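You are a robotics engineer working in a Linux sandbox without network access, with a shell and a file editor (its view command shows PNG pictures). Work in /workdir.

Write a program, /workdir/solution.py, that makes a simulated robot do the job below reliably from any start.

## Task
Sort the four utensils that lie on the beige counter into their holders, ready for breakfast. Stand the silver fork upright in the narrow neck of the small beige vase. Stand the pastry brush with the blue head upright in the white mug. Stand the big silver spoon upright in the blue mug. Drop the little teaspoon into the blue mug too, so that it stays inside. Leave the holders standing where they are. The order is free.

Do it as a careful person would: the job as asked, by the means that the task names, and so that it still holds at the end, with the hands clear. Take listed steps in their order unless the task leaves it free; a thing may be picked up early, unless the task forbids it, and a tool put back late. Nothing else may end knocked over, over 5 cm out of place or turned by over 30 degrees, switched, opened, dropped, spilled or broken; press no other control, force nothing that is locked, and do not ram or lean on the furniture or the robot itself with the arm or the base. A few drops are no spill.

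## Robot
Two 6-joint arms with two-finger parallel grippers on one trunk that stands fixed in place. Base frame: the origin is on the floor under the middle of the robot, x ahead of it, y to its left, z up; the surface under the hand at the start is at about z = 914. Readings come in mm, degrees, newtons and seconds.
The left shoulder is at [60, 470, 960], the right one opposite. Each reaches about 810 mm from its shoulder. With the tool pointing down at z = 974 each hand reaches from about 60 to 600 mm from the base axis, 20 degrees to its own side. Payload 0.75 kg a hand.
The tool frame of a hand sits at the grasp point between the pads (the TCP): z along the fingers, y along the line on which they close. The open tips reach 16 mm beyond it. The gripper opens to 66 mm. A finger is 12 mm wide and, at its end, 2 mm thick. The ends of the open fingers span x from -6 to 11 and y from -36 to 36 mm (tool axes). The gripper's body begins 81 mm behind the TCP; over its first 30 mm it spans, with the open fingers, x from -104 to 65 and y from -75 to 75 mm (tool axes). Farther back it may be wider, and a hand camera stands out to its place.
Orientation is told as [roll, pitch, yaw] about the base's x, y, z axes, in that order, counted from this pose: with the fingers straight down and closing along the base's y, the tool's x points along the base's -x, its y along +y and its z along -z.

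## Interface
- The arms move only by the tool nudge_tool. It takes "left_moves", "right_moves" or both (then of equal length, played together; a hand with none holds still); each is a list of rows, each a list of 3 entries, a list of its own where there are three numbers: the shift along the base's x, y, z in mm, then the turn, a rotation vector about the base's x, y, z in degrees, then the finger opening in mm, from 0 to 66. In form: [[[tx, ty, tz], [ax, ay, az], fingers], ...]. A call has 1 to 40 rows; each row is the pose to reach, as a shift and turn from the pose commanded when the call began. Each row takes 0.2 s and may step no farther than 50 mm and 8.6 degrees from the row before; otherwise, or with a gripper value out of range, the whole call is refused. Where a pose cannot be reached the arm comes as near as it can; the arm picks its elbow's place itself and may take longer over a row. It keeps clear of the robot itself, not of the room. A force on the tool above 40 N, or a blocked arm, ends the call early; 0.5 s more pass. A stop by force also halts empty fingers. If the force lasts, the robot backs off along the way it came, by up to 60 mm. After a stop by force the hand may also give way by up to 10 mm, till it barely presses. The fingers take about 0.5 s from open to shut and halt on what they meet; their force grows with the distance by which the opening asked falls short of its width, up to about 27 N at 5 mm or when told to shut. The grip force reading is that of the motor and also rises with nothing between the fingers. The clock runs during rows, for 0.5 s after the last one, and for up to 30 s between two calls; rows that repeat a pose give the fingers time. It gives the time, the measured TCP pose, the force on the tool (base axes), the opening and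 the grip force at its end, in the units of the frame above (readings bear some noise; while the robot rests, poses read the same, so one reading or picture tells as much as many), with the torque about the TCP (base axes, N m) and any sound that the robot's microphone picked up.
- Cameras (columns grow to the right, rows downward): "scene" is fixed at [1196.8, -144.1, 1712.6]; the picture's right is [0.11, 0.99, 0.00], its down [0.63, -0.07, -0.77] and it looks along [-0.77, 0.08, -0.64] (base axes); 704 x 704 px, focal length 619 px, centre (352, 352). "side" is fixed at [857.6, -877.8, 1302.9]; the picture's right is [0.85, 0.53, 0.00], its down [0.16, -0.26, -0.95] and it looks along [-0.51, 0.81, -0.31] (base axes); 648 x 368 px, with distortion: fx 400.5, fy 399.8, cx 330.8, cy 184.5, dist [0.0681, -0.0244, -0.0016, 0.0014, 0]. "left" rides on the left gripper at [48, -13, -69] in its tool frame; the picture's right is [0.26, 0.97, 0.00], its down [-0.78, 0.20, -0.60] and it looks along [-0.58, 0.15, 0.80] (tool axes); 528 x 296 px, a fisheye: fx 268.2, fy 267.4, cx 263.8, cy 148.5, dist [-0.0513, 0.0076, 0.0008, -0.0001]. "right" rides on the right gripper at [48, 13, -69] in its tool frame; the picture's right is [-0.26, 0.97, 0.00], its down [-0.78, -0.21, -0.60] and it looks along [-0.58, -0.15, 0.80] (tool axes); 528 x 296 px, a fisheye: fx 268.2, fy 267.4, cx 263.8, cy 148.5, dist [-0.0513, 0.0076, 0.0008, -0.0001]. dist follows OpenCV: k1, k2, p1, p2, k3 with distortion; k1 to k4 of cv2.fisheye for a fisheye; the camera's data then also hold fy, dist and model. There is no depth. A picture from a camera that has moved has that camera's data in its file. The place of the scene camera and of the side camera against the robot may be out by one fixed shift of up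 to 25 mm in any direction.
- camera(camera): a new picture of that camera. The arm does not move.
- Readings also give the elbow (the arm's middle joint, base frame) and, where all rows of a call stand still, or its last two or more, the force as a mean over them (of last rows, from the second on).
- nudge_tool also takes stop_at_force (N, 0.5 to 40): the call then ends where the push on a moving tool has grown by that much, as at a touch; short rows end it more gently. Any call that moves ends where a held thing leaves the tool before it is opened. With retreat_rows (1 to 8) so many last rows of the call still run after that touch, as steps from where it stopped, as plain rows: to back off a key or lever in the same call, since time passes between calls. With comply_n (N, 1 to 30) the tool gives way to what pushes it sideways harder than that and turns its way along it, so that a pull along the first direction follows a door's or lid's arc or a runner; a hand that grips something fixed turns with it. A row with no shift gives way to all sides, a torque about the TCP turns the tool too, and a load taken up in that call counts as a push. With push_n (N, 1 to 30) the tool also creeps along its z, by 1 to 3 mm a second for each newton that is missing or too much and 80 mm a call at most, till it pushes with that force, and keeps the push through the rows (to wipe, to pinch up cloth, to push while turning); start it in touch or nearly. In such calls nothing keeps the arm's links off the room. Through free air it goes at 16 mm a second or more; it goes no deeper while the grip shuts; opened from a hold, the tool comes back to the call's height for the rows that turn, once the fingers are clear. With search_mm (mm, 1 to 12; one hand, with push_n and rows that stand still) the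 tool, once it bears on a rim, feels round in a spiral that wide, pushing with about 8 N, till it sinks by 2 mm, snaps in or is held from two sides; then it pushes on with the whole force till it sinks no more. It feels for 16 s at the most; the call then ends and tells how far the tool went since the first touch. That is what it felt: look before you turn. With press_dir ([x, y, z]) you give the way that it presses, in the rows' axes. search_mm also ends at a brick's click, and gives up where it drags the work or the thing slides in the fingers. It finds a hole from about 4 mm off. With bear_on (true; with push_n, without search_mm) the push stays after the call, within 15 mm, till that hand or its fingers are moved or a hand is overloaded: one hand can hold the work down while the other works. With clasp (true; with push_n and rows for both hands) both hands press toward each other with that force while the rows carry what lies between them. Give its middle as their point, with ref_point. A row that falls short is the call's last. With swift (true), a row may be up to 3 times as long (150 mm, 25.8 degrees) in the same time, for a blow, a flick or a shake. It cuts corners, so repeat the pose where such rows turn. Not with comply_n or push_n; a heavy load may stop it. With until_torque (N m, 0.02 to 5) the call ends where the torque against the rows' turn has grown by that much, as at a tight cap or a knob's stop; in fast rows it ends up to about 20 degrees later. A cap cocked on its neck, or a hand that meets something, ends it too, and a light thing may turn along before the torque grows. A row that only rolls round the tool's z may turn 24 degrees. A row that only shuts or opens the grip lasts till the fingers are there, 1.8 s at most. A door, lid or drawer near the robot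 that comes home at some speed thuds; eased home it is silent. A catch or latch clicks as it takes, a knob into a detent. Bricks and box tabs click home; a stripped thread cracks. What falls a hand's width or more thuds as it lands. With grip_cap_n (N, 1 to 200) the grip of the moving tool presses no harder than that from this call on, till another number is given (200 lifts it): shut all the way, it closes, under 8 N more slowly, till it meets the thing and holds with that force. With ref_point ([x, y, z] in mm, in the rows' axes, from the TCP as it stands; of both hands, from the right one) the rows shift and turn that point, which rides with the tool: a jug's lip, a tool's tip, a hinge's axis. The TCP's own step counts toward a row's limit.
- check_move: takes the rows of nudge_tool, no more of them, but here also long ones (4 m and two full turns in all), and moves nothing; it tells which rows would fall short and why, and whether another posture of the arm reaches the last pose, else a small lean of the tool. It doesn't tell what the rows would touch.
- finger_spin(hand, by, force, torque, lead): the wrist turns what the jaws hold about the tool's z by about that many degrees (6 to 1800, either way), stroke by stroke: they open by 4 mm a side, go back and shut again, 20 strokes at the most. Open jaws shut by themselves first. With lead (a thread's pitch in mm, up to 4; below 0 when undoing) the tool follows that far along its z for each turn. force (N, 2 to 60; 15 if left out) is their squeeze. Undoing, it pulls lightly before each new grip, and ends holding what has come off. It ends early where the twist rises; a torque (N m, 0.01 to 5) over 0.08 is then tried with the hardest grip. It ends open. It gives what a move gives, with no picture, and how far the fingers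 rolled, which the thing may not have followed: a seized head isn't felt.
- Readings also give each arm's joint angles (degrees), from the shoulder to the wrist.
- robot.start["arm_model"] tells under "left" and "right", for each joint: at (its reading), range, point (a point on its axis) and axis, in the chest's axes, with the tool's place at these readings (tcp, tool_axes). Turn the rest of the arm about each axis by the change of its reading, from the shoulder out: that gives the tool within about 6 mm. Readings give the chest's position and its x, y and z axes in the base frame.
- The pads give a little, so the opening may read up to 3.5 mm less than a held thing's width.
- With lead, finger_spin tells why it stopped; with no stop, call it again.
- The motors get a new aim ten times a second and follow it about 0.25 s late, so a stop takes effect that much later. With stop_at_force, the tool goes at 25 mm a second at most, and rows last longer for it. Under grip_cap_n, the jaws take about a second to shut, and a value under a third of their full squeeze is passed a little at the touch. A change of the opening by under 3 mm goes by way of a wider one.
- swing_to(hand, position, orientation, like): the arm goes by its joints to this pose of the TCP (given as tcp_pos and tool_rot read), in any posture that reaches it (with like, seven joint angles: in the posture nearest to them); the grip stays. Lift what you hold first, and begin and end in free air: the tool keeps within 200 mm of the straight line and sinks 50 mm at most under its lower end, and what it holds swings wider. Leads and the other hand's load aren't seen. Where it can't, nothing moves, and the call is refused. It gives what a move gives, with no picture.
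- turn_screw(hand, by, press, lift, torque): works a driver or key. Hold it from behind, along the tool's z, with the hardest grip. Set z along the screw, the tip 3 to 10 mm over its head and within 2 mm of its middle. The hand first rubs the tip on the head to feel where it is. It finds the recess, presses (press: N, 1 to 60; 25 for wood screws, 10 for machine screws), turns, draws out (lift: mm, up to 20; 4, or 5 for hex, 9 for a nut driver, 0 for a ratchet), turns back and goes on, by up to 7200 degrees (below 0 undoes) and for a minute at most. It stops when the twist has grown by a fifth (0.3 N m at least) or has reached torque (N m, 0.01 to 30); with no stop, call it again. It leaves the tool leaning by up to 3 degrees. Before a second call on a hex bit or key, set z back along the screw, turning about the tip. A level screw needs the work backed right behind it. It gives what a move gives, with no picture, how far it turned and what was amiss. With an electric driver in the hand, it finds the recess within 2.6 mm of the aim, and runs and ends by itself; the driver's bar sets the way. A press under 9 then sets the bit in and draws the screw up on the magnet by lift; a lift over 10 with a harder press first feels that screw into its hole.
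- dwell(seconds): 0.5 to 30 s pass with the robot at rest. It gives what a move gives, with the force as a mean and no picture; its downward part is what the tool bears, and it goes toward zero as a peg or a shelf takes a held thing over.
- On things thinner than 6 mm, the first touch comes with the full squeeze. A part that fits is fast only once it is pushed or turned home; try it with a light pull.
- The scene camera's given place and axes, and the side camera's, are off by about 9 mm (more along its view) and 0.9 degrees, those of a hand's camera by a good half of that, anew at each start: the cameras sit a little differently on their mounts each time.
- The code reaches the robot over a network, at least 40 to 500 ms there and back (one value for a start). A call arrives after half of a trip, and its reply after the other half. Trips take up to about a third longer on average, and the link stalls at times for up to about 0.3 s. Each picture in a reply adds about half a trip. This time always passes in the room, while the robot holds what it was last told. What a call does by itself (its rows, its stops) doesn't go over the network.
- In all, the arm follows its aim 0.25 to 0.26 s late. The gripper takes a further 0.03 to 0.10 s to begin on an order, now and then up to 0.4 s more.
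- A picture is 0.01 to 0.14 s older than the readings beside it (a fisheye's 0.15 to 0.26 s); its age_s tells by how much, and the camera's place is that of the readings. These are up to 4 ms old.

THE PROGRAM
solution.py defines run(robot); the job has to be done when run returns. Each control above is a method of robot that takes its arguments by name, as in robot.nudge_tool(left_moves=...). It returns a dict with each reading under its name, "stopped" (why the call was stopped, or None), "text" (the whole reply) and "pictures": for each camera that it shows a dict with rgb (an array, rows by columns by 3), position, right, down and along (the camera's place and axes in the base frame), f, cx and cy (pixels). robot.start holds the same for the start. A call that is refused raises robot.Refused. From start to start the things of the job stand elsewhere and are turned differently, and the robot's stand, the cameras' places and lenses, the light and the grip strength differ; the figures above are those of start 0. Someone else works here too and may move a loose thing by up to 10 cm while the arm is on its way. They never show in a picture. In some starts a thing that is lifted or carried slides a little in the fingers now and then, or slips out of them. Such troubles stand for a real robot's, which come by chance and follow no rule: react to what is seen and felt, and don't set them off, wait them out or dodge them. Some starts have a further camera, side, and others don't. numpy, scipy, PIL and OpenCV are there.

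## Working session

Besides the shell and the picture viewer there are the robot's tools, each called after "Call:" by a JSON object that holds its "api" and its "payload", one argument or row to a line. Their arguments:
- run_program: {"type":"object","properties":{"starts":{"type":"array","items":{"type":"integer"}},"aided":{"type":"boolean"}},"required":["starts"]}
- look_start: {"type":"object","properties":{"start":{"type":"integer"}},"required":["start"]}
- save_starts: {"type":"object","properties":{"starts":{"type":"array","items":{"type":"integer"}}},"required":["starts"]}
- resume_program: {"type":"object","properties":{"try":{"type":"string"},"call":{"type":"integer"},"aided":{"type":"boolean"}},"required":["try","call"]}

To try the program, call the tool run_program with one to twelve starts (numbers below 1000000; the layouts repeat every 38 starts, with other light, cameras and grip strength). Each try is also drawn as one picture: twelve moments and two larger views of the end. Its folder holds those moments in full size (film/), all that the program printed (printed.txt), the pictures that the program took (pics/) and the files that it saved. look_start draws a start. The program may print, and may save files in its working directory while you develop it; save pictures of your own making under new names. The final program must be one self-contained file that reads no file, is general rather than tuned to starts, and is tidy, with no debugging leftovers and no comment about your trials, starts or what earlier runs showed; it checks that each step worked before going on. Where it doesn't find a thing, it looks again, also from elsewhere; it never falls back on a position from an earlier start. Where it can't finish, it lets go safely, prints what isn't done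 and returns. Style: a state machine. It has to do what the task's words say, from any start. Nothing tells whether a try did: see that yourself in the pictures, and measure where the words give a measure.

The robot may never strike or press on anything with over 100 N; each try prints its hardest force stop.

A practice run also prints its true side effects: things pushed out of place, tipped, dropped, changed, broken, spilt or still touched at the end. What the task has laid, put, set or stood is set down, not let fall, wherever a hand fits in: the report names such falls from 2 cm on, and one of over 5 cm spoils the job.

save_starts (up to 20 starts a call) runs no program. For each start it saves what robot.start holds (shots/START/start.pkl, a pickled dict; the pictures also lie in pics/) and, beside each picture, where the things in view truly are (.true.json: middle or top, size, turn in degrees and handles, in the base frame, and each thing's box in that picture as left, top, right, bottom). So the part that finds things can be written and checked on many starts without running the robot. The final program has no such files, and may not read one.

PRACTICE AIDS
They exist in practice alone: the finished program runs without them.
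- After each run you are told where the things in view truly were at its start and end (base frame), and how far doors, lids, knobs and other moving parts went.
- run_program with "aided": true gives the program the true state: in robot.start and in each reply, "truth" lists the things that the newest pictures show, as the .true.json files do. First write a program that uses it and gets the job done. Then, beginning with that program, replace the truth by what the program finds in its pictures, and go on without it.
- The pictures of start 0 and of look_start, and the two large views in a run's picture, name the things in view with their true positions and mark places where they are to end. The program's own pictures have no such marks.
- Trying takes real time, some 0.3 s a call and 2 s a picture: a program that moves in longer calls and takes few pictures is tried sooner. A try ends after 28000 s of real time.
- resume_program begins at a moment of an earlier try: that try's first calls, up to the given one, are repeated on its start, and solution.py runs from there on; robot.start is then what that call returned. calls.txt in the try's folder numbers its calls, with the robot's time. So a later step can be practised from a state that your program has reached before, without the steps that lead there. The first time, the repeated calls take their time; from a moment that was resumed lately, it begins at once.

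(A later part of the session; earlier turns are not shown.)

Call:
{"api": "run_program", "payload": {
  "starts": [0,1,2,3,4,5,6,7,8,9,10,11],
  "aided": true
}}

```text
start 0: the program ran to its end; ended at 713 s after 296 calls; force stops 0; side effects: pastry brush was dropped, not set down; picture: runs/006_start0/film.png
truly, at the start (base frame, mm): spoon middle [590.0, 141.0, 923.0], turned 173.0 degrees; mug middle [430.0, 31.0, 961.0], turned 27.0 degrees; fork middle [513.0, -432.0, 925.0], turned 77.0 degrees; small vase middle [688.0, -122.0, 959.0], turned -78.0 degrees; pastry brush middle [571.0, -205.0, 920.0], turned -179.0 degrees; mug middle [552.0, -118.0, 961.0], turned 3.0 degrees; teaspoon middle [459.0, 263.0, 921.0], turned 40.0 degrees; cutlery drawer middle [486.0, 422.0, 751.0], slid to 0.0 (shut 0.0, open 380.0)
truly, at the end (base frame, mm): spoon middle [400.0, -3.0, 994.0], turned -128.0 degrees; mug middle [430.0, 31.0, 961.0], turned 27.0 degrees; fork middle [694.0, -111.0, 1016.0], turned 74.0 degrees; small vase middle [688.0, -122.0, 959.0], turned -78.0 degrees; pastry brush middle [653.0, -204.0, 920.0], turned 136.0 degrees; mug middle [552.0, -118.0, 961.0], turned 4.0 degrees; teaspoon middle [395.0, 7.0, 986.0], turned 66.0 degrees
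truly, parts that move: cutlery drawer slides from 0 (shut) to 380 (open) mm: 0 at the start, 0 to 0 on the way, 0 at the end; dial turns from 0 (shut) to 355 (open) degrees: 0 at the start, 0 to 0 on the way, 0 at the end
] standing teaspoon [140.  13. 270.] q=0.46 seen=1.7 lean 28 az -129 | vs truth dc [ 5.8  5.1 -4.5] z [ 919.5 1044. ]/[916.0, 1056.0] tilt 72 yaw 66.0 (59,-135)
[277] t=649 real=1524 cpu=152 CHOOSE teaspoon left [140.  13. 270.   0.]
[277] t=649 real=1524 cpu=152 REVIEW None left None
   [278] glide l vias 1 to [  0. -19.  91.   0. 108.   0.] err [ 1.8 -0.7 -1.6]
   [279] glide r vias 0 to [  0. -19.  91.   0. 108.   0.] err [-0.1 -0.3 -0.8]
   [282] holders {'timer': [825.0, 56.0], 'blue ': [412.0, 26.0], 'white': [533.0, -115.0], 'vase': [688.0, -116.0]} unseen  
   [282] standing fork [ 50.   3. 180.] q=0.31 seen=0.8 lean 4 az 61 | vs truth dc [0.9 7.3 0.3] z [ 918.5 1114.1]/[918.0, 1115.0] tilt 81 yaw 74.0 (81,59)
   [282] standing spoon [240.   5. 180.] q=0.26 seen=0.5 lean 5 az -110 | vs truth dc [ 1.  -6.8 20. ] z [ 920.1 1107.2]/[917.0, 1071.0] tilt 47 yaw -128.0 (77,-100)
   [282] standing teaspoon [140.  13. 270.] q=0.41 seen=0.3 lean 9 az -73 | vs truth dc [ 26.5 -10.4   3.4] z [ 920.  1058.6]/[916.0, 1056.0] tilt 72 yaw 66.0 (85,-68)
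[282] t=664 real=1562 cpu=157 CHOOSE None left None
[282] t=664 real=1562 cpu=157 SEARCH None left None
   [284] glide l vias 0 to [ -31.   -1.   77.  -16.   56. -139.] err [-0.4 -2.   0.9]
   [286] glide l vias 0 to [  -4.   -2.   72.  -16.   66. -148.] err [ 0.9  0.1 -2.3]
   [288] glide l vias 0 to [  0. -19.  91.   0. 108.   0.] err [ 0.9  0.9 -1.1]
   [290] glide r vias 0 to [  69.   22.   42.  -49.   90. -137.] err [-0.  -1.2  0.4]
   [294] glide r vias 0 to [  9.   7.  50.  10.  97. 145.] err [-1.   0.2 -0.9]
   [296] glide r vias 0 to [  0. -19.  91.   0. 108.   0.] err [ 0.5 -0.5  0.1]
   calib ties 38 [-26.5  23.5 -33.5   0.3   0.6   0.5   0.7  -0.3   0.4  -0.6   0.6   3.    2.7  -5.3  -1.1   0.2   0.1   0.1  -0.    0.1  -0.4   1.    0.3  -2.7  -5.5   4.3   6.2   0.5  -0.2  -0.1]
   [296] holders {'timer': [825.0, 56.0], 'blue ': [412.0, 26.0], 'white': [533.0, -115.0], 'vase': [687.0, -116.0]} unseen  
   [296] standing spoon [240.   5. 180.] q=0.41 seen=2.7 lean 34 az -126 | vs truth dc [-4.1  5.4  1.5] z [ 920.2 1068.9]/[917.0, 1071.0] tilt 47 yaw -128.0 (48,-123)
   [296] standing teaspoon [140.  13. 270.] q=0.37 seen=2.4 lean 20 az -128 | vs truth dc [ 1.8 -1.2 -0.1] z [ 919.5 1051.1]/[916.0, 1056.0] tilt 72 yaw 66.0 (72,-121)
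[296] t=713 real=1636 cpu=172 CHOOSE None left None
[296] t=713 real=1636 cpu=172 REPORT None left None
Not done: the brush is not seen in the white mug.
END real=1636 cpu=172

start 1: the program ran to its end; ended at 648 s after 235 calls; force stops 0; side effects: none; picture: runs/006_start1/film.png
truly, at the start (base frame, mm): spoon middle [450.0, 253.0, 923.0], turned 0.0 degrees; mug middle [435.0, 164.0, 961.0], turned 11.0 degrees; fork middle [441.0, -253.0, 925.0], turned -153.0 degrees; small vase middle [613.0, 125.0, 959.0], turned -29.0 degrees; pastry brush middle [574.0, -80.0, 920.0], turned 170.0 degrees; mug middle [328.0, -65.0, 961.0], turned -73.0 degrees; teaspoon middle [496.0, 446.0, 921.0], turned -27.0 degrees
truly, at the end (base frame, mm): spoon middle [430.0, 187.0, 1015.0], turned 94.0 degrees; mug middle [433.0, 163.0, 961.0], turned 14.0 degrees; fork middle [621.0, 108.0, 1008.0], turned -65.0 degrees; small vase middle [613.0, 125.0, 959.0], turned -29.0 degrees; pastry brush middle [307.0, -19.0, 1023.0], turned 111.0 degrees; mug middle [328.0, -65.0, 961.0], turned -73.0 degrees; teaspoon middle [409.0, 133.0, 989.0], turned 54.0 degrees; cutlery drawer middle [486.0, 472.0, 751.0], slid to 0.0 (shut 0.0, open 380.0)
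truly, parts that move: dial turns from 0 (shut) to 355 (open) degrees: 0 at the start, 0 to 0 on the way, 0 at the end; cutlery drawer slides from 0 (shut) to 380 (open) mm: 0 at the start, 0 to 0 on the way, 0 at the end; towel drawer slides from 0 (shut) to 380 (open) mm: 0 at the start, 0 to 0 on the way, 0 at the end
 calib ties 25 
   [220] holders {'timer': [729.0, 182.0], 'blue ': [416.0, 157.0], 'white': [323.0, -49.0], 'vase': [613.0, 124.0]} unseen  
   [220] lying q=0.27 | vs truth dc [-351.3 -506.4  -82.8] z [915.5 935. ]/[913.0, 1104.0] tilt 110 yaw -65.0 (0,-86)
   [220] found fork q=0.40 seen=0.5 at [ 275.7 -486.6   83. ] up 1 | vs truth dc [-345.3 -594.6  -82.8] z [915.5 935. ]/[913.0, 1104.0] tilt 110 yaw -65.0 (0,83)
[220] t=571 real=1479 cpu=130 CHOOSE fork right [300.   7.   0.   0.]
[220] t=571 real=1479 cpu=130 SEARCH None right None
   [221] glide r vias 0 to [  0. -19.  91.   0. 108.   0.] err [ 0.5 -0.3  0.4]
   [223] glide l vias 1 to [ -41.    3.   76.  -17.   47. -144.] err [ 1.8 -0.1 -0.7]
   [225] glide l vias 0 to [  -7.    8.   58.  -21.   76. -135.] err [ 0.4 -1.3 -1.6]
   [227] glide l vias 0 to [  0. -19.  91.   0. 108.   0.] err [-0.4 -1.6  1.3]
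   [228] glide r vias 0 to [ 35.  12.  59.  17.  57. 145.] err [-0.2 -0.4 -0.1]
   [230] glide r vias 0 to [ 13.   7.  68.  14.  51. 149.] err [-0.2 -0.9  0.9]
   [232] glide r vias 0 to [  0. -19.  91.   0. 108.   0.] err [ 0.  -0.5 -0.8]
   calib ties 29 [ -1.9   4.1 -30.1  -0.2   0.3  -0.1   1.3  -0.3   0.2  -3.6  -0.2   2.3  -0.3  -2.6  -1.5   0.1   0.1   0.1   0.7   0.1  -0.2  -2.   -0.3  -3.7  -2.3   1.1   7.7   0.1   0.2  -0.1]
   [232] holders {'timer': [729.0, 183.0], 'blue ': [416.0, 157.0], 'white': [323.0, -49.0], 'vase': [613.0, 124.0]} unseen  
   [232] found fork q=0.37 seen=1.5 at [ 263.3 -308.6  -91.5] up -1 | vs truth dc [-357.8 -417.6  -92.3] z [915.3 929.6]/[913.0, 1104.0] tilt 110 yaw -65.0 (5,-92)
[232] t=624 real=1570 cpu=146 CHOOSE None right None
[232] t=624 real=1570 cpu=146 REVIEW None right None
   [235] holders {'timer': [729.0, 182.0], 'blue ': [415.0, 157.0], 'white': [322.0, -49.0], 'vase': [613.0, 124.0]} unseen  
   [235] standing brush [120.   9. 180.] q=0.59 seen=0.8 lean 10 az 115 | vs truth dc [ 1.8 -0.9 -1.4] z [ 920.  1123.2]/[921.0, 1125.0] tilt 77 yaw 111.0 (80,115)
   [235] standing spoon [60.  8.  0.] q=0.57 seen=0.7 lean 10 az 61 | vs truth dc [-0.9 -3.6 -0.9] z [ 920.  1108.4]/[921.0, 1110.0] tilt 91 yaw 94.0 (88,79)
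   [235] standing teaspoon [250.  13. 270.] q=0.45 seen=0.4 lean 17 az -117 | vs truth dc [-6.8  1.4 -1.8] z [ 919.7 1054.5]/[918.0, 1061.0] tilt 95 yaw 54.0 (74,-130)
[235] t=624 real=1618 cpu=150 CHOOSE None right None
[235] t=624 real=1618 cpu=150 REPORT None right None
Not done: the fork is not seen in the vase.
END real=1618 cpu=150

start 2: the program ran to its end; ended at 862 s after 318 calls; force stops 0; side effects: none; picture: runs/006_start2/film.png
truly, at the start (base frame, mm): spoon middle [643.0, 269.0, 923.0], turned 164.0 degrees; mug middle [493.0, 98.0, 961.0], turned -67.0 degrees; fork middle [429.0, -290.0, 925.0], turned -110.0 degrees; small vase middle [615.0, 122.0, 959.0], turned 148.0 degrees; pastry brush middle [609.0, -154.0, 920.0], turned 169.0 degrees; mug middle [422.0, -61.0, 961.0], turned 162.0 degrees; teaspoon middle [487.0, 350.0, 921.0], turned -118.0 degrees
truly, at the end (base frame, mm): spoon middle [478.0, 87.0, 994.0], turned -95.0 degrees; mug middle [493.0, 99.0, 961.0], turned -68.0 degrees; fork middle [619.0, 175.0, 925.0], turned 50.0 degrees; small vase middle [615.0, 122.0, 959.0], turned 148.0 degrees; pastry brush middle [436.0, -35.0, 1024.0], turned 91.0 degrees; mug middle [422.0, -61.0, 961.0], turned 162.0 degrees; teaspoon middle [513.0, 118.0, 989.0], turned -159.0 degrees
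truly, parts that move: dial turns from 0 (shut) to 355 (open) degrees: 0 at the start, 0 to 0 on the way, 0 at the end; utensil drawer slides from 0 (shut) to 380 (open) mm: 0 at the start, 0 to 0 on the way, 0 at the end; cutlery drawer slides from 0 (shut) to 380 (open) mm: 0 at the start, 0 to 0 on the way, 0 at the end
 1.2] 0.3 F [-20.7, 7.6, -8.3] w 7.0
   [298] reach l [ 513.   132.7 1090.8] err [-0.4  2.5 -0.9] 0.6 F [13.7, -5.6, 0.1] w 7.0
   [300] reach l [ 514.   132.9 1052.8] err [ 1.2 -0.2 -0.1] 0.4 F [-4.1, 1.2, 1.8] w 7.0
   [302] holders {'timer': [829.0, 134.0], 'blue ': [487.0, 115.0], 'white': [440.0, -66.0], 'vase': [616.0, 123.0]} unseen  
   [302] held q=0.42 seen=1.1 foot moved [ 0.7 -1.1 -5.2] tcp-in-utensil [103.3  -0.3  18.3] w=7.0 | vs truth dc [1.8 1.2 3.2] z [ 951.  1088.8]/[946.0, 1088.0] tilt 92 yaw -168.0 (79,14)
   [304] reach l [ 518.   133.4 1028.2] err [0.5 1.  0.3] 0.5 F [-11.3, 3.1, -0.3] w 7.0
   [305] reach l [ 518.   133.4 1024. ] err [ 1.4 -0.2  0.7] 0.6 F [2.5, -1.5, 6.4] w 7.0
[305] t=824 real=2066 cpu=149 RELEASE teaspoon left [10. 13. 90.  0.]
   [308] grip l 46 -> 46.1 F [-4.7, 1.1, -3.7] z 1025.5
   [309] reach l [ 519.   179.2 1054.1] err [-1.2 -1.2 -1.5] 0.6 F [18.4, -7.6, -0.2] w 46.1
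[309] t=834 real=2084 cpu=149 VERIFY teaspoon left [10. 13. 90.  0.]
   [312] holders {'timer': [829.0, 134.0], 'blue ': [488.0, 116.0], 'white': [441.0, -66.0], 'vase': [616.0, 123.0]} unseen  
   [312] standing teaspoon [10. 13. 90.] q=0.44 seen=1.5 lean 11 az 2 | vs truth dc [ 3.6  1.7 -0.2] z [ 919.5 1057.5]/[918.0, 1061.0] tilt 93 yaw -159.0 (79,22)
[312] t=834 real=2099 cpu=152 CHOOSE teaspoon left [10. 13. 90.  0.]
   plan fork Pick(cost=1000000.0, hand='', option=array([0., 0., 0., 0.]))
[312] t=834 real=2099 cpu=152 REVIEW None left None
   [313] glide l vias 0 to [  0. -19.  91.   0. 108.   0.] err [ 0.5 -0.1 -0. ]
   [315] glide r vias 0 to [  0. -19.  91.   0. 108.   0.] err [-0.1  0.5  2.2]
   [318] holders {'timer': [829.0, 134.0], 'blue ': [488.0, 116.0], 'white': [440.0, -66.0], 'vase': [615.0, 123.0]} unseen  
   [318] standing brush [ 90.   9. 180.] q=0.55 seen=0.6 lean 9 az 92 | vs truth dc [ 2.5  0.8 -2.2] z [ 920.  1123.9]/[920.0, 1127.0] tilt 81 yaw 91.0 (81,92)
   [318] standing spoon [260.   2. 180.] q=0.40 seen=0.4 lean 43 az -39 | vs truth dc [22.7 18.  -8. ] z [ 919.9 1049.4]/[918.0, 1070.0] tilt 47 yaw -95.0 (39,-39)
   [318] standing teaspoon [10. 13. 90.] q=0.35 seen=0.4 lean 10 az 2 | vs truth dc [ 4.1  1.5 -0.1] z [ 919.6 1057.8]/[918.0, 1061.0] tilt 93 yaw -159.0 (80,23)
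[318] t=858 real=2145 cpu=157 CHOOSE None left None
   plan fork Pick(cost=1000000.0, hand='', option=array([0., 0., 0., 0.]))
[318] t=858 real=2145 cpu=157 REPORT None left None
Not done: the fork is not seen in the vase.
END real=2145 cpu=157

start 3: the program ran to its end; ended at 545 s after 215 calls; force stops 0; side effects: none; picture: runs/006_start3/film.png
truly, at the start (base frame, mm): spoon middle [583.0, 214.0, 923.0], turned 101.0 degrees; mug middle [407.0, 141.0, 961.0], turned 122.0 degrees; fork middle [430.0, -285.0, 925.0], turned -179.0 degrees; small vase middle [580.0, 58.0, 959.0], turned -95.0 degrees; pastry brush middle [513.0, -177.0, 920.0], turned -156.0 degrees; mug middle [438.0, -20.0, 961.0], turned -18.0 degrees; teaspoon middle [337.0, 328.0, 921.0], turned -28.0 degrees
truly, at the end (base frame, mm): spoon middle [390.0, 117.0, 994.0], turned -173.0 degrees; mug middle [407.0, 141.0, 961.0], turned 122.0 degrees; fork middle [571.0, 42.0, 1008.0], turned -119.0 degrees; small vase middle [580.0, 58.0, 959.0], turned -95.0 degrees; pastry brush middle [416.0, 18.0, 1023.0], turned 102.0 degrees; mug middle [438.0, -20.0, 961.0], turned -18.0 degrees; teaspoon middle [391.0, 125.0, 988.0], turned 25.0 degrees
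truly, parts that move: dial turns from 0 (shut) to 355 (open) degrees: 0 at the start, 0 to 0 on the way, 0 at the end; utensil drawer slides from 0 (shut) to 380 (open) mm: 0 at the start, 0 to 0 on the way, 0 at the end; cutlery drawer slides from 0 (shut) to 380 (open) mm: 0 at the start, 0 to 0 on the way, 0 at the end
 vias 0 to [ -20.   21.   41.  -32.   87. -119.] err [-0.2 -1.6  1.7]
   [196] glide l vias 0 to [   8.    9.   56.  -43.  102. -101.] err [ 1.7 -0.5 -1. ]
   [198] glide l vias 0 to [  0. -19.  91.   0. 108.   0.] err [ 0.2  1.1 -0.3]
   [199] glide r vias 0 to [ 28.  13.  56.  34.  72. 118.] err [0.3 1.2 0.4]
   [201] glide r vias 0 to [  8.  14.  50.  33.  86. 123.] err [-0.1 -2.3 -0.6]
   [203] glide r vias 0 to [  0. -19.  91.   0. 108.   0.] err [-0.3 -0.3 -0.5]
   calib ties 24 [ 26.   18.5 -30.2  -0.7   0.7   1.2   1.2  -0.1   0.1  -2.    0.5   3.2   0.2   0.7  -2.7   0.1   0.3   0.   -0.1  -0.1   0.3   1.5  -2.7  -2.4   3.5  -4.5  -2.6  -0.3   0.1   0. ]
   [203] holders {'timer': [729.0, 184.0], 'blue ': [419.0, 128.0], 'white': [424.0, -11.0], 'vase': [582.0, 63.0]} unseen  
   [203] standing teaspoon [130.  13. 270.] q=0.29 seen=1.4 lean 23 az -169 | vs truth dc [ 5.4 -1.4 -3.3] z [ 919.2 1048.8]/[918.0, 1058.0] tilt 75 yaw 25.0 (69,-161)
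   [203] standing fork [240.  12.   0.] q=0.33 seen=1.5 lean 25 az -125 | vs truth dc [ 3.   8.9 -0.7] z [ 918.5 1096.1]/[913.0, 1104.0] tilt 109 yaw -119.0 (71,-125)
   [203] found teaspoon q=0.29 seen=1.4 at [363.8 145.5 102.2] up -1 | vs truth dc [-27.   19.6 -69. ] z [915.2 925.1]/[918.0, 1058.0] tilt 75 yaw 25.0 (-8,102)
[203] t=474 real=1303 cpu=124 CHOOSE None left None
[203] t=474 real=1303 cpu=124 SEARCH None left None
   [205] glide l vias 0 to [ -33.   12.   53.  -14.   65. -144.] err [-1.2  0.3 -0.4]
   [208] glide l vias 0 to [-40.  15.  50.  44.  97. 136.] err [0.  0.1 1.5]
   [210] glide l vias 0 to [  0. -19.  91.   0. 108.   0.] err [ 0.  -0.5 -0.7]
   [211] glide r vias 0 to [ 29.  14.  50.  10.  72. 151.] err [-0.1  0.8  0.4]
   [213] glide r vias 0 to [ -7.   4.  61.  26.  82. 129.] err [ 0.5  0.1 -0.1]
   [215] glide r vias 0 to [  0. -19.  91.   0. 108.   0.] err [ 1.  -0.8 -0.6]
   calib ties 28 [ 25.8  18.4 -30.2  -0.7   0.7   1.2   1.2  -0.1   0.1  -2.    0.5   3.2   0.1   0.8  -2.7   0.1   0.3   0.   -0.1  -0.1   0.3   1.5  -2.7  -2.4   3.5  -4.5  -2.7  -0.3   0.1   0. ]
   [215] holders {'timer': [729.0, 184.0], 'blue ': [419.0, 126.0], 'white': [425.0, -10.0], 'vase': [582.0, 62.0]} unseen  
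   [215] standing teaspoon [130.  13. 270.] q=0.34 seen=1.4 lean 40 az -176 | vs truth dc [ 25.3   0.8 -14.4] z [ 918.8 1028.5]/[918.0, 1058.0] tilt 75 yaw 25.0 (48,179)
[215] t=545 real=1405 cpu=135 CHOOSE None left None
[215] t=545 real=1405 cpu=135 REPORT None left None
END real=1405 cpu=135

start 4: the program ran to its end; ended at 520 s after 271 calls; force stops 0; side effects: none; picture: runs/006_start4/film.png
truly, at the start (base frame, mm): spoon middle [459.0, 200.0, 923.0], turned -17.0 degrees; mug middle [512.0, 80.0, 961.0], turned 0.0 degrees; fork middle [496.0, -272.0, 925.0], turned -35.0 degrees; small vase middle [666.0, 62.0, 959.0], turned 153.0 degrees; pastry brush middle [550.0, -149.0, 920.0], turned 5.0 degrees; mug middle [521.0, -38.0, 961.0], turned -90.0 degrees; teaspoon middle [537.0, 372.0, 921.0], turned 104.0 degrees
truly, at the end (base frame, mm): spoon middle [497.0, 51.0, 994.0], turned -76.0 degrees; mug middle [512.0, 80.0, 961.0], turned 0.0 degrees; fork middle [657.0, 76.0, 1010.0], turned 135.0 degrees; small vase middle [666.0, 63.0, 959.0], turned 153.0 degrees; pastry brush middle [547.0, -121.0, 920.0], turned 10.0 degrees; mug middle [521.0, -38.0, 961.0], turned -90.0 degrees; teaspoon middle [520.0, 87.0, 990.0], turned -148.0 degrees
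truly, parts that move: dial turns from 0 (shut) to 355 (open) degrees: 0 at the start, 0 to 0 on the way, 0 at the end; utensil drawer slides from 0 (shut) to 380 (open) mm: 0 at the start, 0 to 0 on the way, 0 at the end
 truth dc [ 4.   7.3 -3. ] z [1013.3 1150. ]/[1014.0, 1156.0] tilt 92 yaw -154.0 (77,30)
   [253] reach l [ 523.8  104.6 1121. ] err [-0.7 -1.5  0.9] 0.4 F [-16.8, 5.2, -3.4] w 6.9
   [254] reach l [ 523.8  104.6 1093. ] err [ 0.3 -1.5 -2.1] 0.4 F [2.8, -2.0, 3.3] w 6.9
   [255] reach l [ 524.7  104.9 1055. ] err [1.2 1.1 1.1] 0.5 F [1.9, -0.2, 5.9] w 6.9
   [257] holders {'timer': [783.0, 142.0], 'blue ': [499.0, 86.0], 'white': [527.0, -14.0], 'vase': [669.0, 70.0]} unseen  
   [257] held q=0.43 seen=0.9 foot moved [-2.3  0.6 -1.2] tcp-in-utensil [107.6   0.4  14.7] w=6.9 | vs truth dc [ 5.1  7.7 -0.2] z [ 950.8 1088.2]/[949.0, 1092.0] tilt 93 yaw -153.0 (78,29)
   [258] reach l [ 528.7  106.6 1032.4] err [-0.7 -0.  -0.9] 0.4 F [-0.9, 2.3, 3.8] w 6.9
   [259] reach l [ 528.7  106.6 1024. ] err [1.  0.2 0.9] 0.7 F [3.0, 0.5, 5.4] w 6.9
[259] t=500 real=1318 cpu=122 RELEASE teaspoon left [20. 13. 90.  0.]
   [262] grip l 46 -> 45.7 F [7.3, -2.3, -1.1] z 1025.2
   [263] reach l [ 520.2  154.9 1043.4] err [-0.7 -2.4 -0.8] 0.2 F [15.4, -6.5, -2.8] w 45.7
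[263] t=507 real=1327 cpu=122 VERIFY teaspoon left [20. 13. 90.  0.]
   [266] holders {'timer': [783.0, 142.0], 'blue ': [499.0, 87.0], 'white': [527.0, -14.0], 'vase': [669.0, 70.0]} unseen  
   [266] standing teaspoon [20. 13. 90.] q=0.64 seen=1.4 lean 12 az 13 | vs truth dc [ 5.7  7.8 -1.8] z [ 919.6 1056.9]/[918.0, 1061.0] tilt 94 yaw -148.0 (75,24)
[266] t=507 real=1335 cpu=124 CHOOSE teaspoon left [20. 13. 90.  0.]
[266] t=507 real=1335 cpu=124 REVIEW None left None
   [267] glide l vias 0 to [  0. -19.  91.   0. 108.   0.] err [ 1.6 -0.1  0.2]
   [268] glide r vias 0 to [  0. -19.  91.   0. 108.   0.] err [-0.4 -0.1  0. ]
   [271] holders {'timer': [783.0, 142.0], 'blue ': [499.0, 87.0], 'white': [527.0, -14.0], 'vase': [669.0, 70.0]} unseen  
   [271] standing fork [120.   3. 180.] q=0.51 seen=0.6 lean 23 az 123 | vs truth dc [ 3.8  6.6 -1.5] z [ 917.7 1100.6]/[916.0, 1104.0] tilt 66 yaw 135.0 (62,132)
   [271] standing spoon [280.   9. 180.] q=0.51 seen=0.6 lean 29 az -78 | vs truth dc [12.1  8.2  8.8] z [ 919.3 1086.3]/[918.0, 1070.0] tilt 46 yaw -76.0 (60,-63)
   [271] standing teaspoon [20. 13. 90.] q=0.57 seen=0.5 lean 16 az -77 | vs truth dc [-16.5 -26.2  -2.7] z [ 919.9 1054.6]/[918.0, 1061.0] tilt 94 yaw -148.0 (75,-90)
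[271] t=520 real=1356 cpu=128 CHOOSE None left None
[271] t=520 real=1356 cpu=128 REPORT None left None
Not done: the brush is not seen in the white mug.
END real=1356 cpu=128

start 5: the program ran to its end; ended at 418 s after 182 calls; force stops 0; side effects: none; picture: runs/006_start5/film.png
truly, at the start (base frame, mm): spoon middle [427.0, 148.0, 923.0], turned 5.0 degrees; mug middle [447.0, 64.0, 961.0], turned -1.0 degrees; fork middle [449.0, -303.0, 925.0], turned 45.0 degrees; small vase middle [617.0, 21.0, 959.0], turned -6.0 degrees; pastry brush middle [438.0, -170.0, 920.0], turned 0.0 degrees; mug middle [394.0, -71.0, 961.0], turned 94.0 degrees; teaspoon middle [439.0, 351.0, 921.0], turned -58.0 degrees
truly, at the end (base frame, mm): spoon middle [443.0, 92.0, 1016.0], turned 30.0 degrees; mug middle [447.0, 64.0, 961.0], turned -1.0 degrees; fork middle [609.0, 4.0, 1008.0], turned -114.0 degrees; small vase middle [617.0, 21.0, 959.0], turned -6.0 degrees; pastry brush middle [364.0, -77.0, 1023.0], turned 165.0 degrees; mug middle [394.0, -71.0, 961.0], turned 94.0 degrees; teaspoon middle [450.0, 54.0, 986.0], turned 177.0 degrees
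truly, parts that move: dial turns from 0 (shut) to 355 (open) degrees: 0 at the start, 0 to 0 on the way, 0 at the end; utensil drawer slides from 0 (shut) to 380 (open) mm: 0 at the start, 0 to 0 on the way, 0 at the end; cutlery drawer slides from 0 (shut) to 380 (open) mm: 0 at the start, 0 to 0 on the way, 0 at the end
104.0], 'blue ': [426.0, 66.0], 'white': [394.0, -84.0], 'vase': [615.0, 24.0]} unseen  
   [165] standing teaspoon [250.  13. 270.] q=0.53 seen=1.3 lean 7 az 80 | vs truth dc [-14.8  40.4   3.6] z [ 920.2 1059.2]/[916.0, 1055.0] tilt 71 yaw 177.0 (84,46)
[165] t=362 real=903 cpu=86 CHOOSE teaspoon left [250.  13. 270.   0.]
[165] t=362 real=903 cpu=86 REVIEW None left None
   [167] glide l vias 1 to [  0. -19.  91.   0. 108.   0.] err [ 0.7  0.3 -0. ]
   [168] glide r vias 0 to [  0. -19.  91.   0. 108.   0.] err [ 0.1  0.2 -0.1]
   [171] holders {'timer': [716.0, 104.0], 'blue ': [427.0, 67.0], 'white': [393.0, -86.0], 'vase': [615.0, 24.0]} unseen  
   [171] standing fork [250.   7.   0.] q=0.33 seen=0.6 lean 23 az -119 | vs truth dc [-1.3  7.2  0.6] z [ 917.8 1100.5]/[913.0, 1104.0] tilt 110 yaw -114.0 (71,-129)
   [171] standing brush [160.   9.   0.] q=0.65 seen=0.6 lean 10 az 161 | vs truth dc [-1.9  1.8 -1.5] z [ 919.9 1123.4]/[920.0, 1126.0] tilt 99 yaw 165.0 (81,161)
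   [171] standing spoon [70.  5.  0.] q=0.32 seen=0.5 lean 4 az 64 | vs truth dc [-7.1  3.8 -1.2] z [ 920.1 1109.3]/[919.0, 1112.0] tilt 88 yaw 30.0 (85,-170)
   [171] standing teaspoon [250.  13. 270.] q=0.50 seen=0.2 lean 35 az 12 | vs truth dc [-11.4  16.1  -8.3] z [ 920.  1034.2]/[916.0, 1055.0] tilt 71 yaw 177.0 (58,12)
[171] t=380 real=1069 cpu=101 CHOOSE None left None
[171] t=380 real=1069 cpu=101 SEARCH None left None
   [173] glide l vias 0 to [ -25.   23.   53.  -56.   68. -100.] err [-0.8  0.4  1.7]
   [175] glide l vias 0 to [ -11.   12.   48.  -22.   97. -129.] err [ 0.7  0.3 -0.9]
   [177] glide l vias 0 to [  0. -19.  91.   0. 108.   0.] err [ 0.2  0.1 -0.3]
   [178] glide r vias 0 to [ 30.  11.  61.  20.  60. 149.] err [ 0.   0.  -0.7]
   [180] glide r vias 0 to [  8.  -2.  71.  16.  70. 146.] err [ 1.   0.5 -1.3]
   [182] glide r vias 0 to [  0. -19.  91.   0. 108.   0.] err [ 0.5 -0.1 -0.8]
   calib ties 20 [ 4.2 14.4 -8.   0.1 -0.2  0.1 -0.4 -0.2  0.4  1.9  0.6  1.7  1.9 -5.4 -7.4  0.5 -0.1  0.1 -0.3 -0.1 -0.   1.7  0.2 -0.6  0.7  2.1 -6.7 -0.6 -0.5 -0. ]
   [182] holders {'timer': [716.0, 104.0], 'blue ': [426.0, 67.0], 'white': [393.0, -86.0], 'vase': [614.0, 24.0]} unseen  
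   [182] standing teaspoon [250.  13. 270.] q=0.42 seen=0.9 lean 16 az 72 | vs truth dc [-14.6  37.7   1.1] z [ 920. 1055.]/[916.0, 1055.0] tilt 71 yaw 177.0 (71,63)
[182] t=418 real=1153 cpu=110 CHOOSE None left None
[182] t=418 real=1153 cpu=110 REPORT None left None
END real=1153 cpu=110

start 6: the program ran to its end; ended at 601 s after 227 calls; force stops 0; side effects: none; picture: runs/006_start6/film.png
truly, at the start (base frame, mm): spoon middle [450.0, 183.0, 923.0], turned 0.0 degrees; mug middle [425.0, 104.0, 961.0], turned -173.0 degrees; fork middle [368.0, -300.0, 925.0], turned 87.0 degrees; small vase middle [536.0, -53.0, 959.0], turned -50.0 degrees; pastry brush middle [458.0, -292.0, 920.0], turned 80.0 degrees; mug middle [364.0, -25.0, 961.0], turned -147.0 degrees; teaspoon middle [406.0, 293.0, 921.0], turned 53.0 degrees
truly, at the end (base frame, mm): spoon middle [557.0, 124.0, 994.0], turned 8.0 degrees; mug middle [511.0, 113.0, 961.0], turned -170.0 degrees; fork middle [539.0, -41.0, 1017.0], turned 75.0 degrees; small vase middle [537.0, -51.0, 959.0], turned -52.0 degrees; pastry brush middle [398.0, -43.0, 1022.0], turned -61.0 degrees; mug middle [364.0, -25.0, 961.0], turned -147.0 degrees; teaspoon middle [554.0, 113.0, 986.0], turned -155.0 degrees
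truly, parts that move: dial turns from 0 (shut) to 355 (open) degrees: 0 at the start, 0 to 0 on the way, 0 at the end; utensil drawer slides from 0 (shut) to 380 (open) mm: 0 at the start, 0 to 0 on the way, 0 at the end
 [533.0, -52.0]} unseen {'white mug'} 
   [209] standing teaspoon [270.  13. 270.] q=0.50 seen=1.2 lean 22 az 12 | vs truth dc [-5.2  4.2 -0.9] z [ 920.2 1049.5]/[916.0, 1057.0] tilt 73 yaw -155.0 (71,9)
[209] t=516 real=1405 cpu=116 CHOOSE teaspoon left [270.  13. 270.   0.]
[209] t=516 real=1405 cpu=116 REVIEW None left None
   [211] glide l vias 0 to [  0. -19.  91.   0. 108.   0.] err [ 0.2 -1.1 -0.3]
   [212] glide r vias 1 to [  0. -19.  91.   0. 108.   0.] err [ 1.   0.7 -0.9]
   [215] holders {'timer': [722.0, 110.0], 'blue ': [525.0, 115.0], 'white': [375.0, -16.0], 'vase': [533.0, -53.0]} unseen {'timer'} 
   [215] standing fork [ 70.   1. 180.] q=0.60 seen=0.6 lean 1 az 77 | vs truth dc [-3.7 -1.2 -0.5] z [ 918.5 1114.5]/[919.0, 1115.0] tilt 83 yaw 75.0 (83,74)
   [215] standing brush [300.   9.   0.] q=0.64 seen=0.7 lean 10 az -52 | vs truth dc [-2.7  1.1 -0.8] z [ 920.  1122.6]/[920.0, 1124.0] tilt 102 yaw -61.0 (80,-52)
   [215] standing spoon [ 10.   5. 180.] q=0.42 seen=0.6 lean 37 az 10 | vs truth dc [-6.4 -4.6 -1.2] z [ 920.  1063.3]/[918.0, 1070.0] tilt 47 yaw 8.0 (45,10)
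   [215] standing teaspoon [270.  13. 270.] q=0.62 seen=0.3 lean 35 az 114 | vs truth dc [-33.9  13.6  -8.1] z [ 920.3 1034.7]/[916.0, 1057.0] tilt 73 yaw -155.0 (59,113)
[215] t=542 real=1447 cpu=120 CHOOSE None left None
[215] t=542 real=1447 cpu=120 SEARCH None left None
   [217] glide l vias 0 to [ -39.    5.   73.  -17.   44. -142.] err [ 0.7 -0.2 -0.2]
   [219] glide l vias 0 to [ -20.   16.   50.  -26.   74. -128.] err [ 0.6  0.1 -0.4]
   [221] glide l vias 0 to [  0. -19.  91.   0. 108.   0.] err [-1.  -0.3  0.9]
   [222] glide r vias 0 to [ 27.  14.  53.  16.  66. 150.] err [ 0.6 -0.6 -1.4]
   [225] glide r vias 0 to [  26.    1.   62.  -27.   98. -146.] err [ 1.1 -1.3 -0.8]
   [227] glide r vias 0 to [  0. -19.  91.   0. 108.   0.] err [ 1.   0.1 -0.8]
   calib ties 22 [-16.   -2.3 -23.6   0.7   0.2  -0.5   1.2  -0.1  -0.1  -3.8   0.7  -1.7  -1.4   3.7   1.6   0.5  -0.   -0.1  -0.6   0.1  -0.1   1.2   1.6  -1.1   1.9  -0.8   0.7   0.3  -0.2  -0. ]
   [227] holders {'timer': [726.0, 111.0], 'blue ': [526.0, 115.0], 'white': [375.0, -17.0], 'vase': [533.0, -53.0]} unseen  
   [227] standing teaspoon [270.  13. 270.] q=0.31 seen=2.1 lean 40 az -0 | vs truth dc [-26.3   1.4 -12.8] z [ 918.2 1026.8]/[916.0, 1057.0] tilt 73 yaw -155.0 (49,5)
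[227] t=601 real=1529 cpu=128 CHOOSE None left None
[227] t=601 real=1529 cpu=128 REPORT None left None
END real=1529 cpu=128

start 7: the program did not end by itself; ended at 419 s after 190 calls; force stops 0; side effects: none; picture: runs/006_start7/film.png
truly, at the start (base frame, mm): spoon middle [550.0, 225.0, 923.0], turned -12.0 degrees; mug middle [354.0, 120.0, 961.0], turned -79.0 degrees; fork middle [568.0, -263.0, 925.0], turned 119.0 degrees; small vase middle [670.0, 125.0, 959.0], turned -18.0 degrees; pastry brush middle [470.0, -66.0, 920.0], turned 90.0 degrees; mug middle [342.0, -28.0, 961.0], turned 164.0 degrees; teaspoon middle [399.0, 316.0, 921.0], turned -77.0 degrees; towel drawer middle [486.0, -493.0, 751.0], slid to 0.0 (shut 0.0, open 380.0)
truly, at the end (base frame, mm): spoon middle [321.0, 131.0, 1016.0], turned -102.0 degrees; mug middle [354.0, 120.0, 961.0], turned -79.0 degrees; fork middle [651.0, 127.0, 1008.0], turned 171.0 degrees; small vase middle [670.0, 125.0, 959.0], turned -18.0 degrees; pastry brush middle [367.0, -56.0, 1007.0], turned -67.0 degrees; mug middle [338.0, -26.0, 961.0], turned 167.0 degrees; teaspoon middle [399.0, 316.0, 921.0], turned -77.0 degrees; utensil drawer middle [486.0, 12.0, 751.0], slid to 0.0 (shut 0.0, open 380.0)
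truly, parts that move: towel drawer slides from 0 (shut) to 380 (open) mm: 0 at the start, 0 to 0 on the way, 0 at the end; dial turns from 0 (shut) to 355 (open) degrees: 0 at the start, 0 to 0 on the way, 0 at the end; utensil drawer slides from 0 (shut) to 380 (open) mm: 0 at the start, 0 to 0 on the way, 0 at the end
=391 real=947 cpu=95 WATCH spoon left [190.   8.   0.   0.]
   [170] glide r vias 0 to [ 62.   2.  66.  -1.  80. -34.] err [-1.3  0.  -0.6]
[170] t=395 real=955 cpu=95 AIM spoon left [190.   8.   0.   0.]
   [172] holders {'timer': [765.0, 142.0], 'blue ': [351.0, 132.0], 'white': [353.0, -32.0], 'vase': [670.0, 118.0]} unseen  
   [172] held q=0.72 seen=1.5 foot moved [ 0.2 -0.9 -2.1] tcp-in-utensil [116.3  -1.2  15.6] w=3.0 | vs truth dc [-0.6 -3.9 -0.3] z [1074.3 1263.1]/[1075.0, 1264.0] tilt 90 yaw 161.0 (89,150)
   [173] reach l [ 323.8  125.6 1147.2] err [ 0.2  1.  -1.1] 0.1 F [0.6, -1.0, 5.4] w 3.0
[173] t=399 real=967 cpu=96 LOWER spoon left [190.   8.   0.   0.]
   [174] reach l [ 323.8  125.6 1132.2] err [ 0.7 -1.   1.3] 0.1 F [-0.3, -0.4, 4.5] w 3.0
   [176] holders {'timer': [765.0, 141.0], 'blue ': [351.0, 132.0], 'white': [352.0, -32.0], 'vase': [670.0, 117.0]} unseen  
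   [176] held q=0.69 seen=1.4 foot moved [1.5 0.8 0. ] tcp-in-utensil [117.5  -1.8  17.6] w=3.0 | vs truth dc [-0.1 -4.3 -1.5] z [1015.9 1205. ]/[1017.0, 1207.0] tilt 90 yaw -103.0 (90,-39)
   [177] reach l [ 321.9  125.1 1131.3] err [-0.1  0.3 -0.5] 0.2 F [1.6, 3.6, 3.4] w 3.0
   [178] reach l [ 321.9  125.1 1103.3] err [-0.2 -0.2 -0.4] 0.2 F [1.6, -1.1, 4.4] w 3.0
   [179] reach l [ 320.9  124.9 1065.3] err [0.3 0.8 0.1] 0.4 F [0.7, -2.0, 4.0] w 3.0
   [181] holders {'timer': [765.0, 141.0], 'blue ': [351.0, 132.0], 'white': [352.0, -32.0], 'vase': [670.0, 117.0]} unseen  
   [181] held q=0.52 seen=1.0 foot moved [ 0.2 -1.9  3.2] tcp-in-utensil [117.5  -2.1  18.5] w=3.0 | vs truth dc [ 1.4 -4.2 -1.3] z [ 948.4 1137. ]/[949.0, 1139.0] tilt 91 yaw -169.0 (88,161)
   [182] reach l [ 315.1  123.6 1045.3] err [-0.5 -1.1  0.7] 0.3 F [-0.6, 10.1, 2.8] w 3.0
   [183] reach l [ 315.1  123.6 1034.3] err [-0.9  0.1  2.7] 0.6 F [1.0, -2.7, 6.1] w 3.0
[183] t=412 real=1000 cpu=98 RELEASE spoon left [190.   8.   0.   0.]
   [186] grip l 46 -> 46.4 F [-0.6, -1.0, -2.7] z 1037.3
   [187] reach l [ 266.2  111.5 1042.2] err [ 1.6 -0.7  0.7] 0.2 F [1.8, 6.0, 4.3] w 46.4
[187] t=419 real=1008 cpu=98 VERIFY spoon left [190.   8.   0.   0.]
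   [190] holders {'timer': [765.0, 141.0], 'blue ': [351.0, 132.0], 'white': [352.0, -32.0], 'vase': [670.0, 117.0]} unseen  
   [190] standing spoon [190.   8.   0.] q=0.62 seen=1.9 lean 8 az -169 | vs truth dc [ 1.4 -4.9 -1.6] z [ 920.  1108.9]/[921.0, 1110.0] tilt 90 yaw -102.0 (90,-169)
[190] t=419 real=1019 cpu=101 CHOOSE spoon left [190.   8.   0.   0.]

start 8: the program ran to its end; ended at 702 s after 254 calls; force stops 0; side effects: none; picture: runs/006_start8/film.png
truly, at the start (base frame, mm): spoon middle [594.0, 186.0, 923.0], turned 3.0 degrees; mug middle [412.0, 96.0, 961.0], turned -173.0 degrees; fork middle [417.0, -257.0, 925.0], turned -54.0 degrees; small vase middle [590.0, -2.0, 959.0], turned 46.0 degrees; pastry brush middle [500.0, -134.0, 920.0], turned 0.0 degrees; mug middle [447.0, -54.0, 961.0], turned 8.0 degrees; teaspoon middle [476.0, 349.0, 921.0], turned -60.0 degrees
truly, at the end (base frame, mm): spoon middle [399.0, 84.0, 1015.0], turned -151.0 degrees; mug middle [412.0, 96.0, 961.0], turned -173.0 degrees; fork middle [595.0, 13.0, 1010.0], turned 75.0 degrees; small vase middle [590.0, -2.0, 959.0], turned 46.0 degrees; pastry brush middle [400.0, -39.0, 1023.0], turned 157.0 degrees; mug middle [447.0, -54.0, 961.0], turned 8.0 degrees; teaspoon middle [457.0, 101.0, 990.0], turned -155.0 degrees
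truly, parts that move: dial turns from 0 (shut) to 355 (open) degrees: 0 at the start, 0 to 0 on the way, 0 at the end; utensil drawer slides from 0 (shut) to 380 (open) mm: 0 at the start, 0 to 0 on the way, 0 at the end
], 'blue ': [423.0, 101.0], 'white': [421.0, -54.0], 'vase': [583.0, 4.0]} unseen  
   [235] standing teaspoon [10. 13. 90.] q=0.42 seen=1.5 lean 10 az 4 | vs truth dc [-4.7  4.2 -1.1] z [ 919.6 1057.9]/[918.0, 1061.0] tilt 94 yaw -155.0 (80,25)
[235] t=609 real=1561 cpu=115 CHOOSE teaspoon left [10. 13. 90.  0.]
[235] t=609 real=1561 cpu=115 REVIEW None left None
   [236] glide l vias 0 to [  0. -19.  91.   0. 108.   0.] err [ 1.7 -0.2  0.5]
   [238] glide r vias 0 to [  0. -19.  91.   0. 108.   0.] err [ 0.3  0.5 -1.8]
   [241] holders {'timer': [770.0, 142.0], 'blue ': [422.0, 101.0], 'white': [421.0, -53.0], 'vase': [583.0, 2.0]} unseen  
   [241] standing fork [ 60.   3. 180.] q=0.68 seen=0.6 lean 19 az 72 | vs truth dc [-7.   4.   1.3] z [ 918.4 1104.3]/[918.0, 1102.0] tilt 63 yaw 75.0 (66,73)
   [241] standing brush [150.   9.   0.] q=0.53 seen=0.7 lean 13 az 149 | vs truth dc [-7.1  3.2 -2.6] z [ 919.9 1121.4]/[920.0, 1126.0] tilt 100 yaw 157.0 (78,149)
   [241] standing spoon [190.   2. 180.] q=0.42 seen=0.5 lean 4 az -161 | vs truth dc [-11.1   2.   -0.9] z [ 920.1 1107.6]/[919.0, 1112.0] tilt 84 yaw -151.0 (78,-146)
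   [241] standing teaspoon [10. 13. 90.] q=0.41 seen=0.4 lean 12 az 10 | vs truth dc [-7.6  6.6 -1.7] z [ 919.5 1056.8]/[918.0, 1061.0] tilt 94 yaw -155.0 (76,26)
[241] t=637 real=1618 cpu=120 CHOOSE None left None
[241] t=637 real=1618 cpu=120 SEARCH None left None
   [244] glide l vias 0 to [-60.  16.  53.  39.  82. 137.] err [0.1 0.3 2. ]
   [247] glide l vias 0 to [  -6.    5.   64.  -36.   87. -114.] err [-0.  -0.1 -1.9]
   [249] glide l vias 0 to [  0. -19.  91.   0. 108.   0.] err [0.1 0.  0.2]
   [250] glide r vias 0 to [ 24.   2.  84.  50.  53. 113.] err [1.2 0.2 0.8]
   [252] glide r vias 0 to [ -3. -16.  87.  25.  72. 134.] err [-0.2  0.5 -0.9]
   [254] glide r vias 0 to [  0. -19.  91.   0. 108.   0.] err [ 1.9  0.2 -1.5]
   calib ties 22 [-14.5   3.7 -22.8   0.1  -0.5   0.1   1.8  -0.1   0.1  -4.    2.6  -1.1   6.9  -2.9  -3.5   0.5   0.5  -0.   -0.4   0.1   0.    1.7   1.1  -0.7   0.4   2.8  -1.9   0.2   0.1  -0. ]
   [254] holders {'timer': [770.0, 142.0], 'blue ': [422.0, 100.0], 'white': [421.0, -53.0], 'vase': [583.0, 2.0]} unseen  
   [254] standing teaspoon [10. 13. 90.] q=0.40 seen=2.0 lean 10 az 4 | vs truth dc [-5.4  3.3 -1. ] z [ 919.6 1057.9]/[918.0, 1061.0] tilt 94 yaw -155.0 (80,26)
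[254] t=702 real=1709 cpu=134 CHOOSE None left None
[254] t=702 real=1709 cpu=134 REPORT None left None
END real=1709 cpu=134

start 9: the program ran to its end; ended at 725 s after 273 calls; force stops 0; side effects: none; picture: runs/006_start9/film.png
truly, at the start (base frame, mm): spoon middle [604.0, 272.0, 923.0], turned 6.0 degrees; mug middle [515.0, 147.0, 961.0], turned 172.0 degrees; fork middle [557.0, -291.0, 925.0], turned 61.0 degrees; small vase middle [674.0, 134.0, 959.0], turned -59.0 degrees; pastry brush middle [457.0, -51.0, 920.0], turned 174.0 degrees; mug middle [541.0, 40.0, 961.0], turned 180.0 degrees; teaspoon middle [606.0, 470.0, 921.0], turned 28.0 degrees
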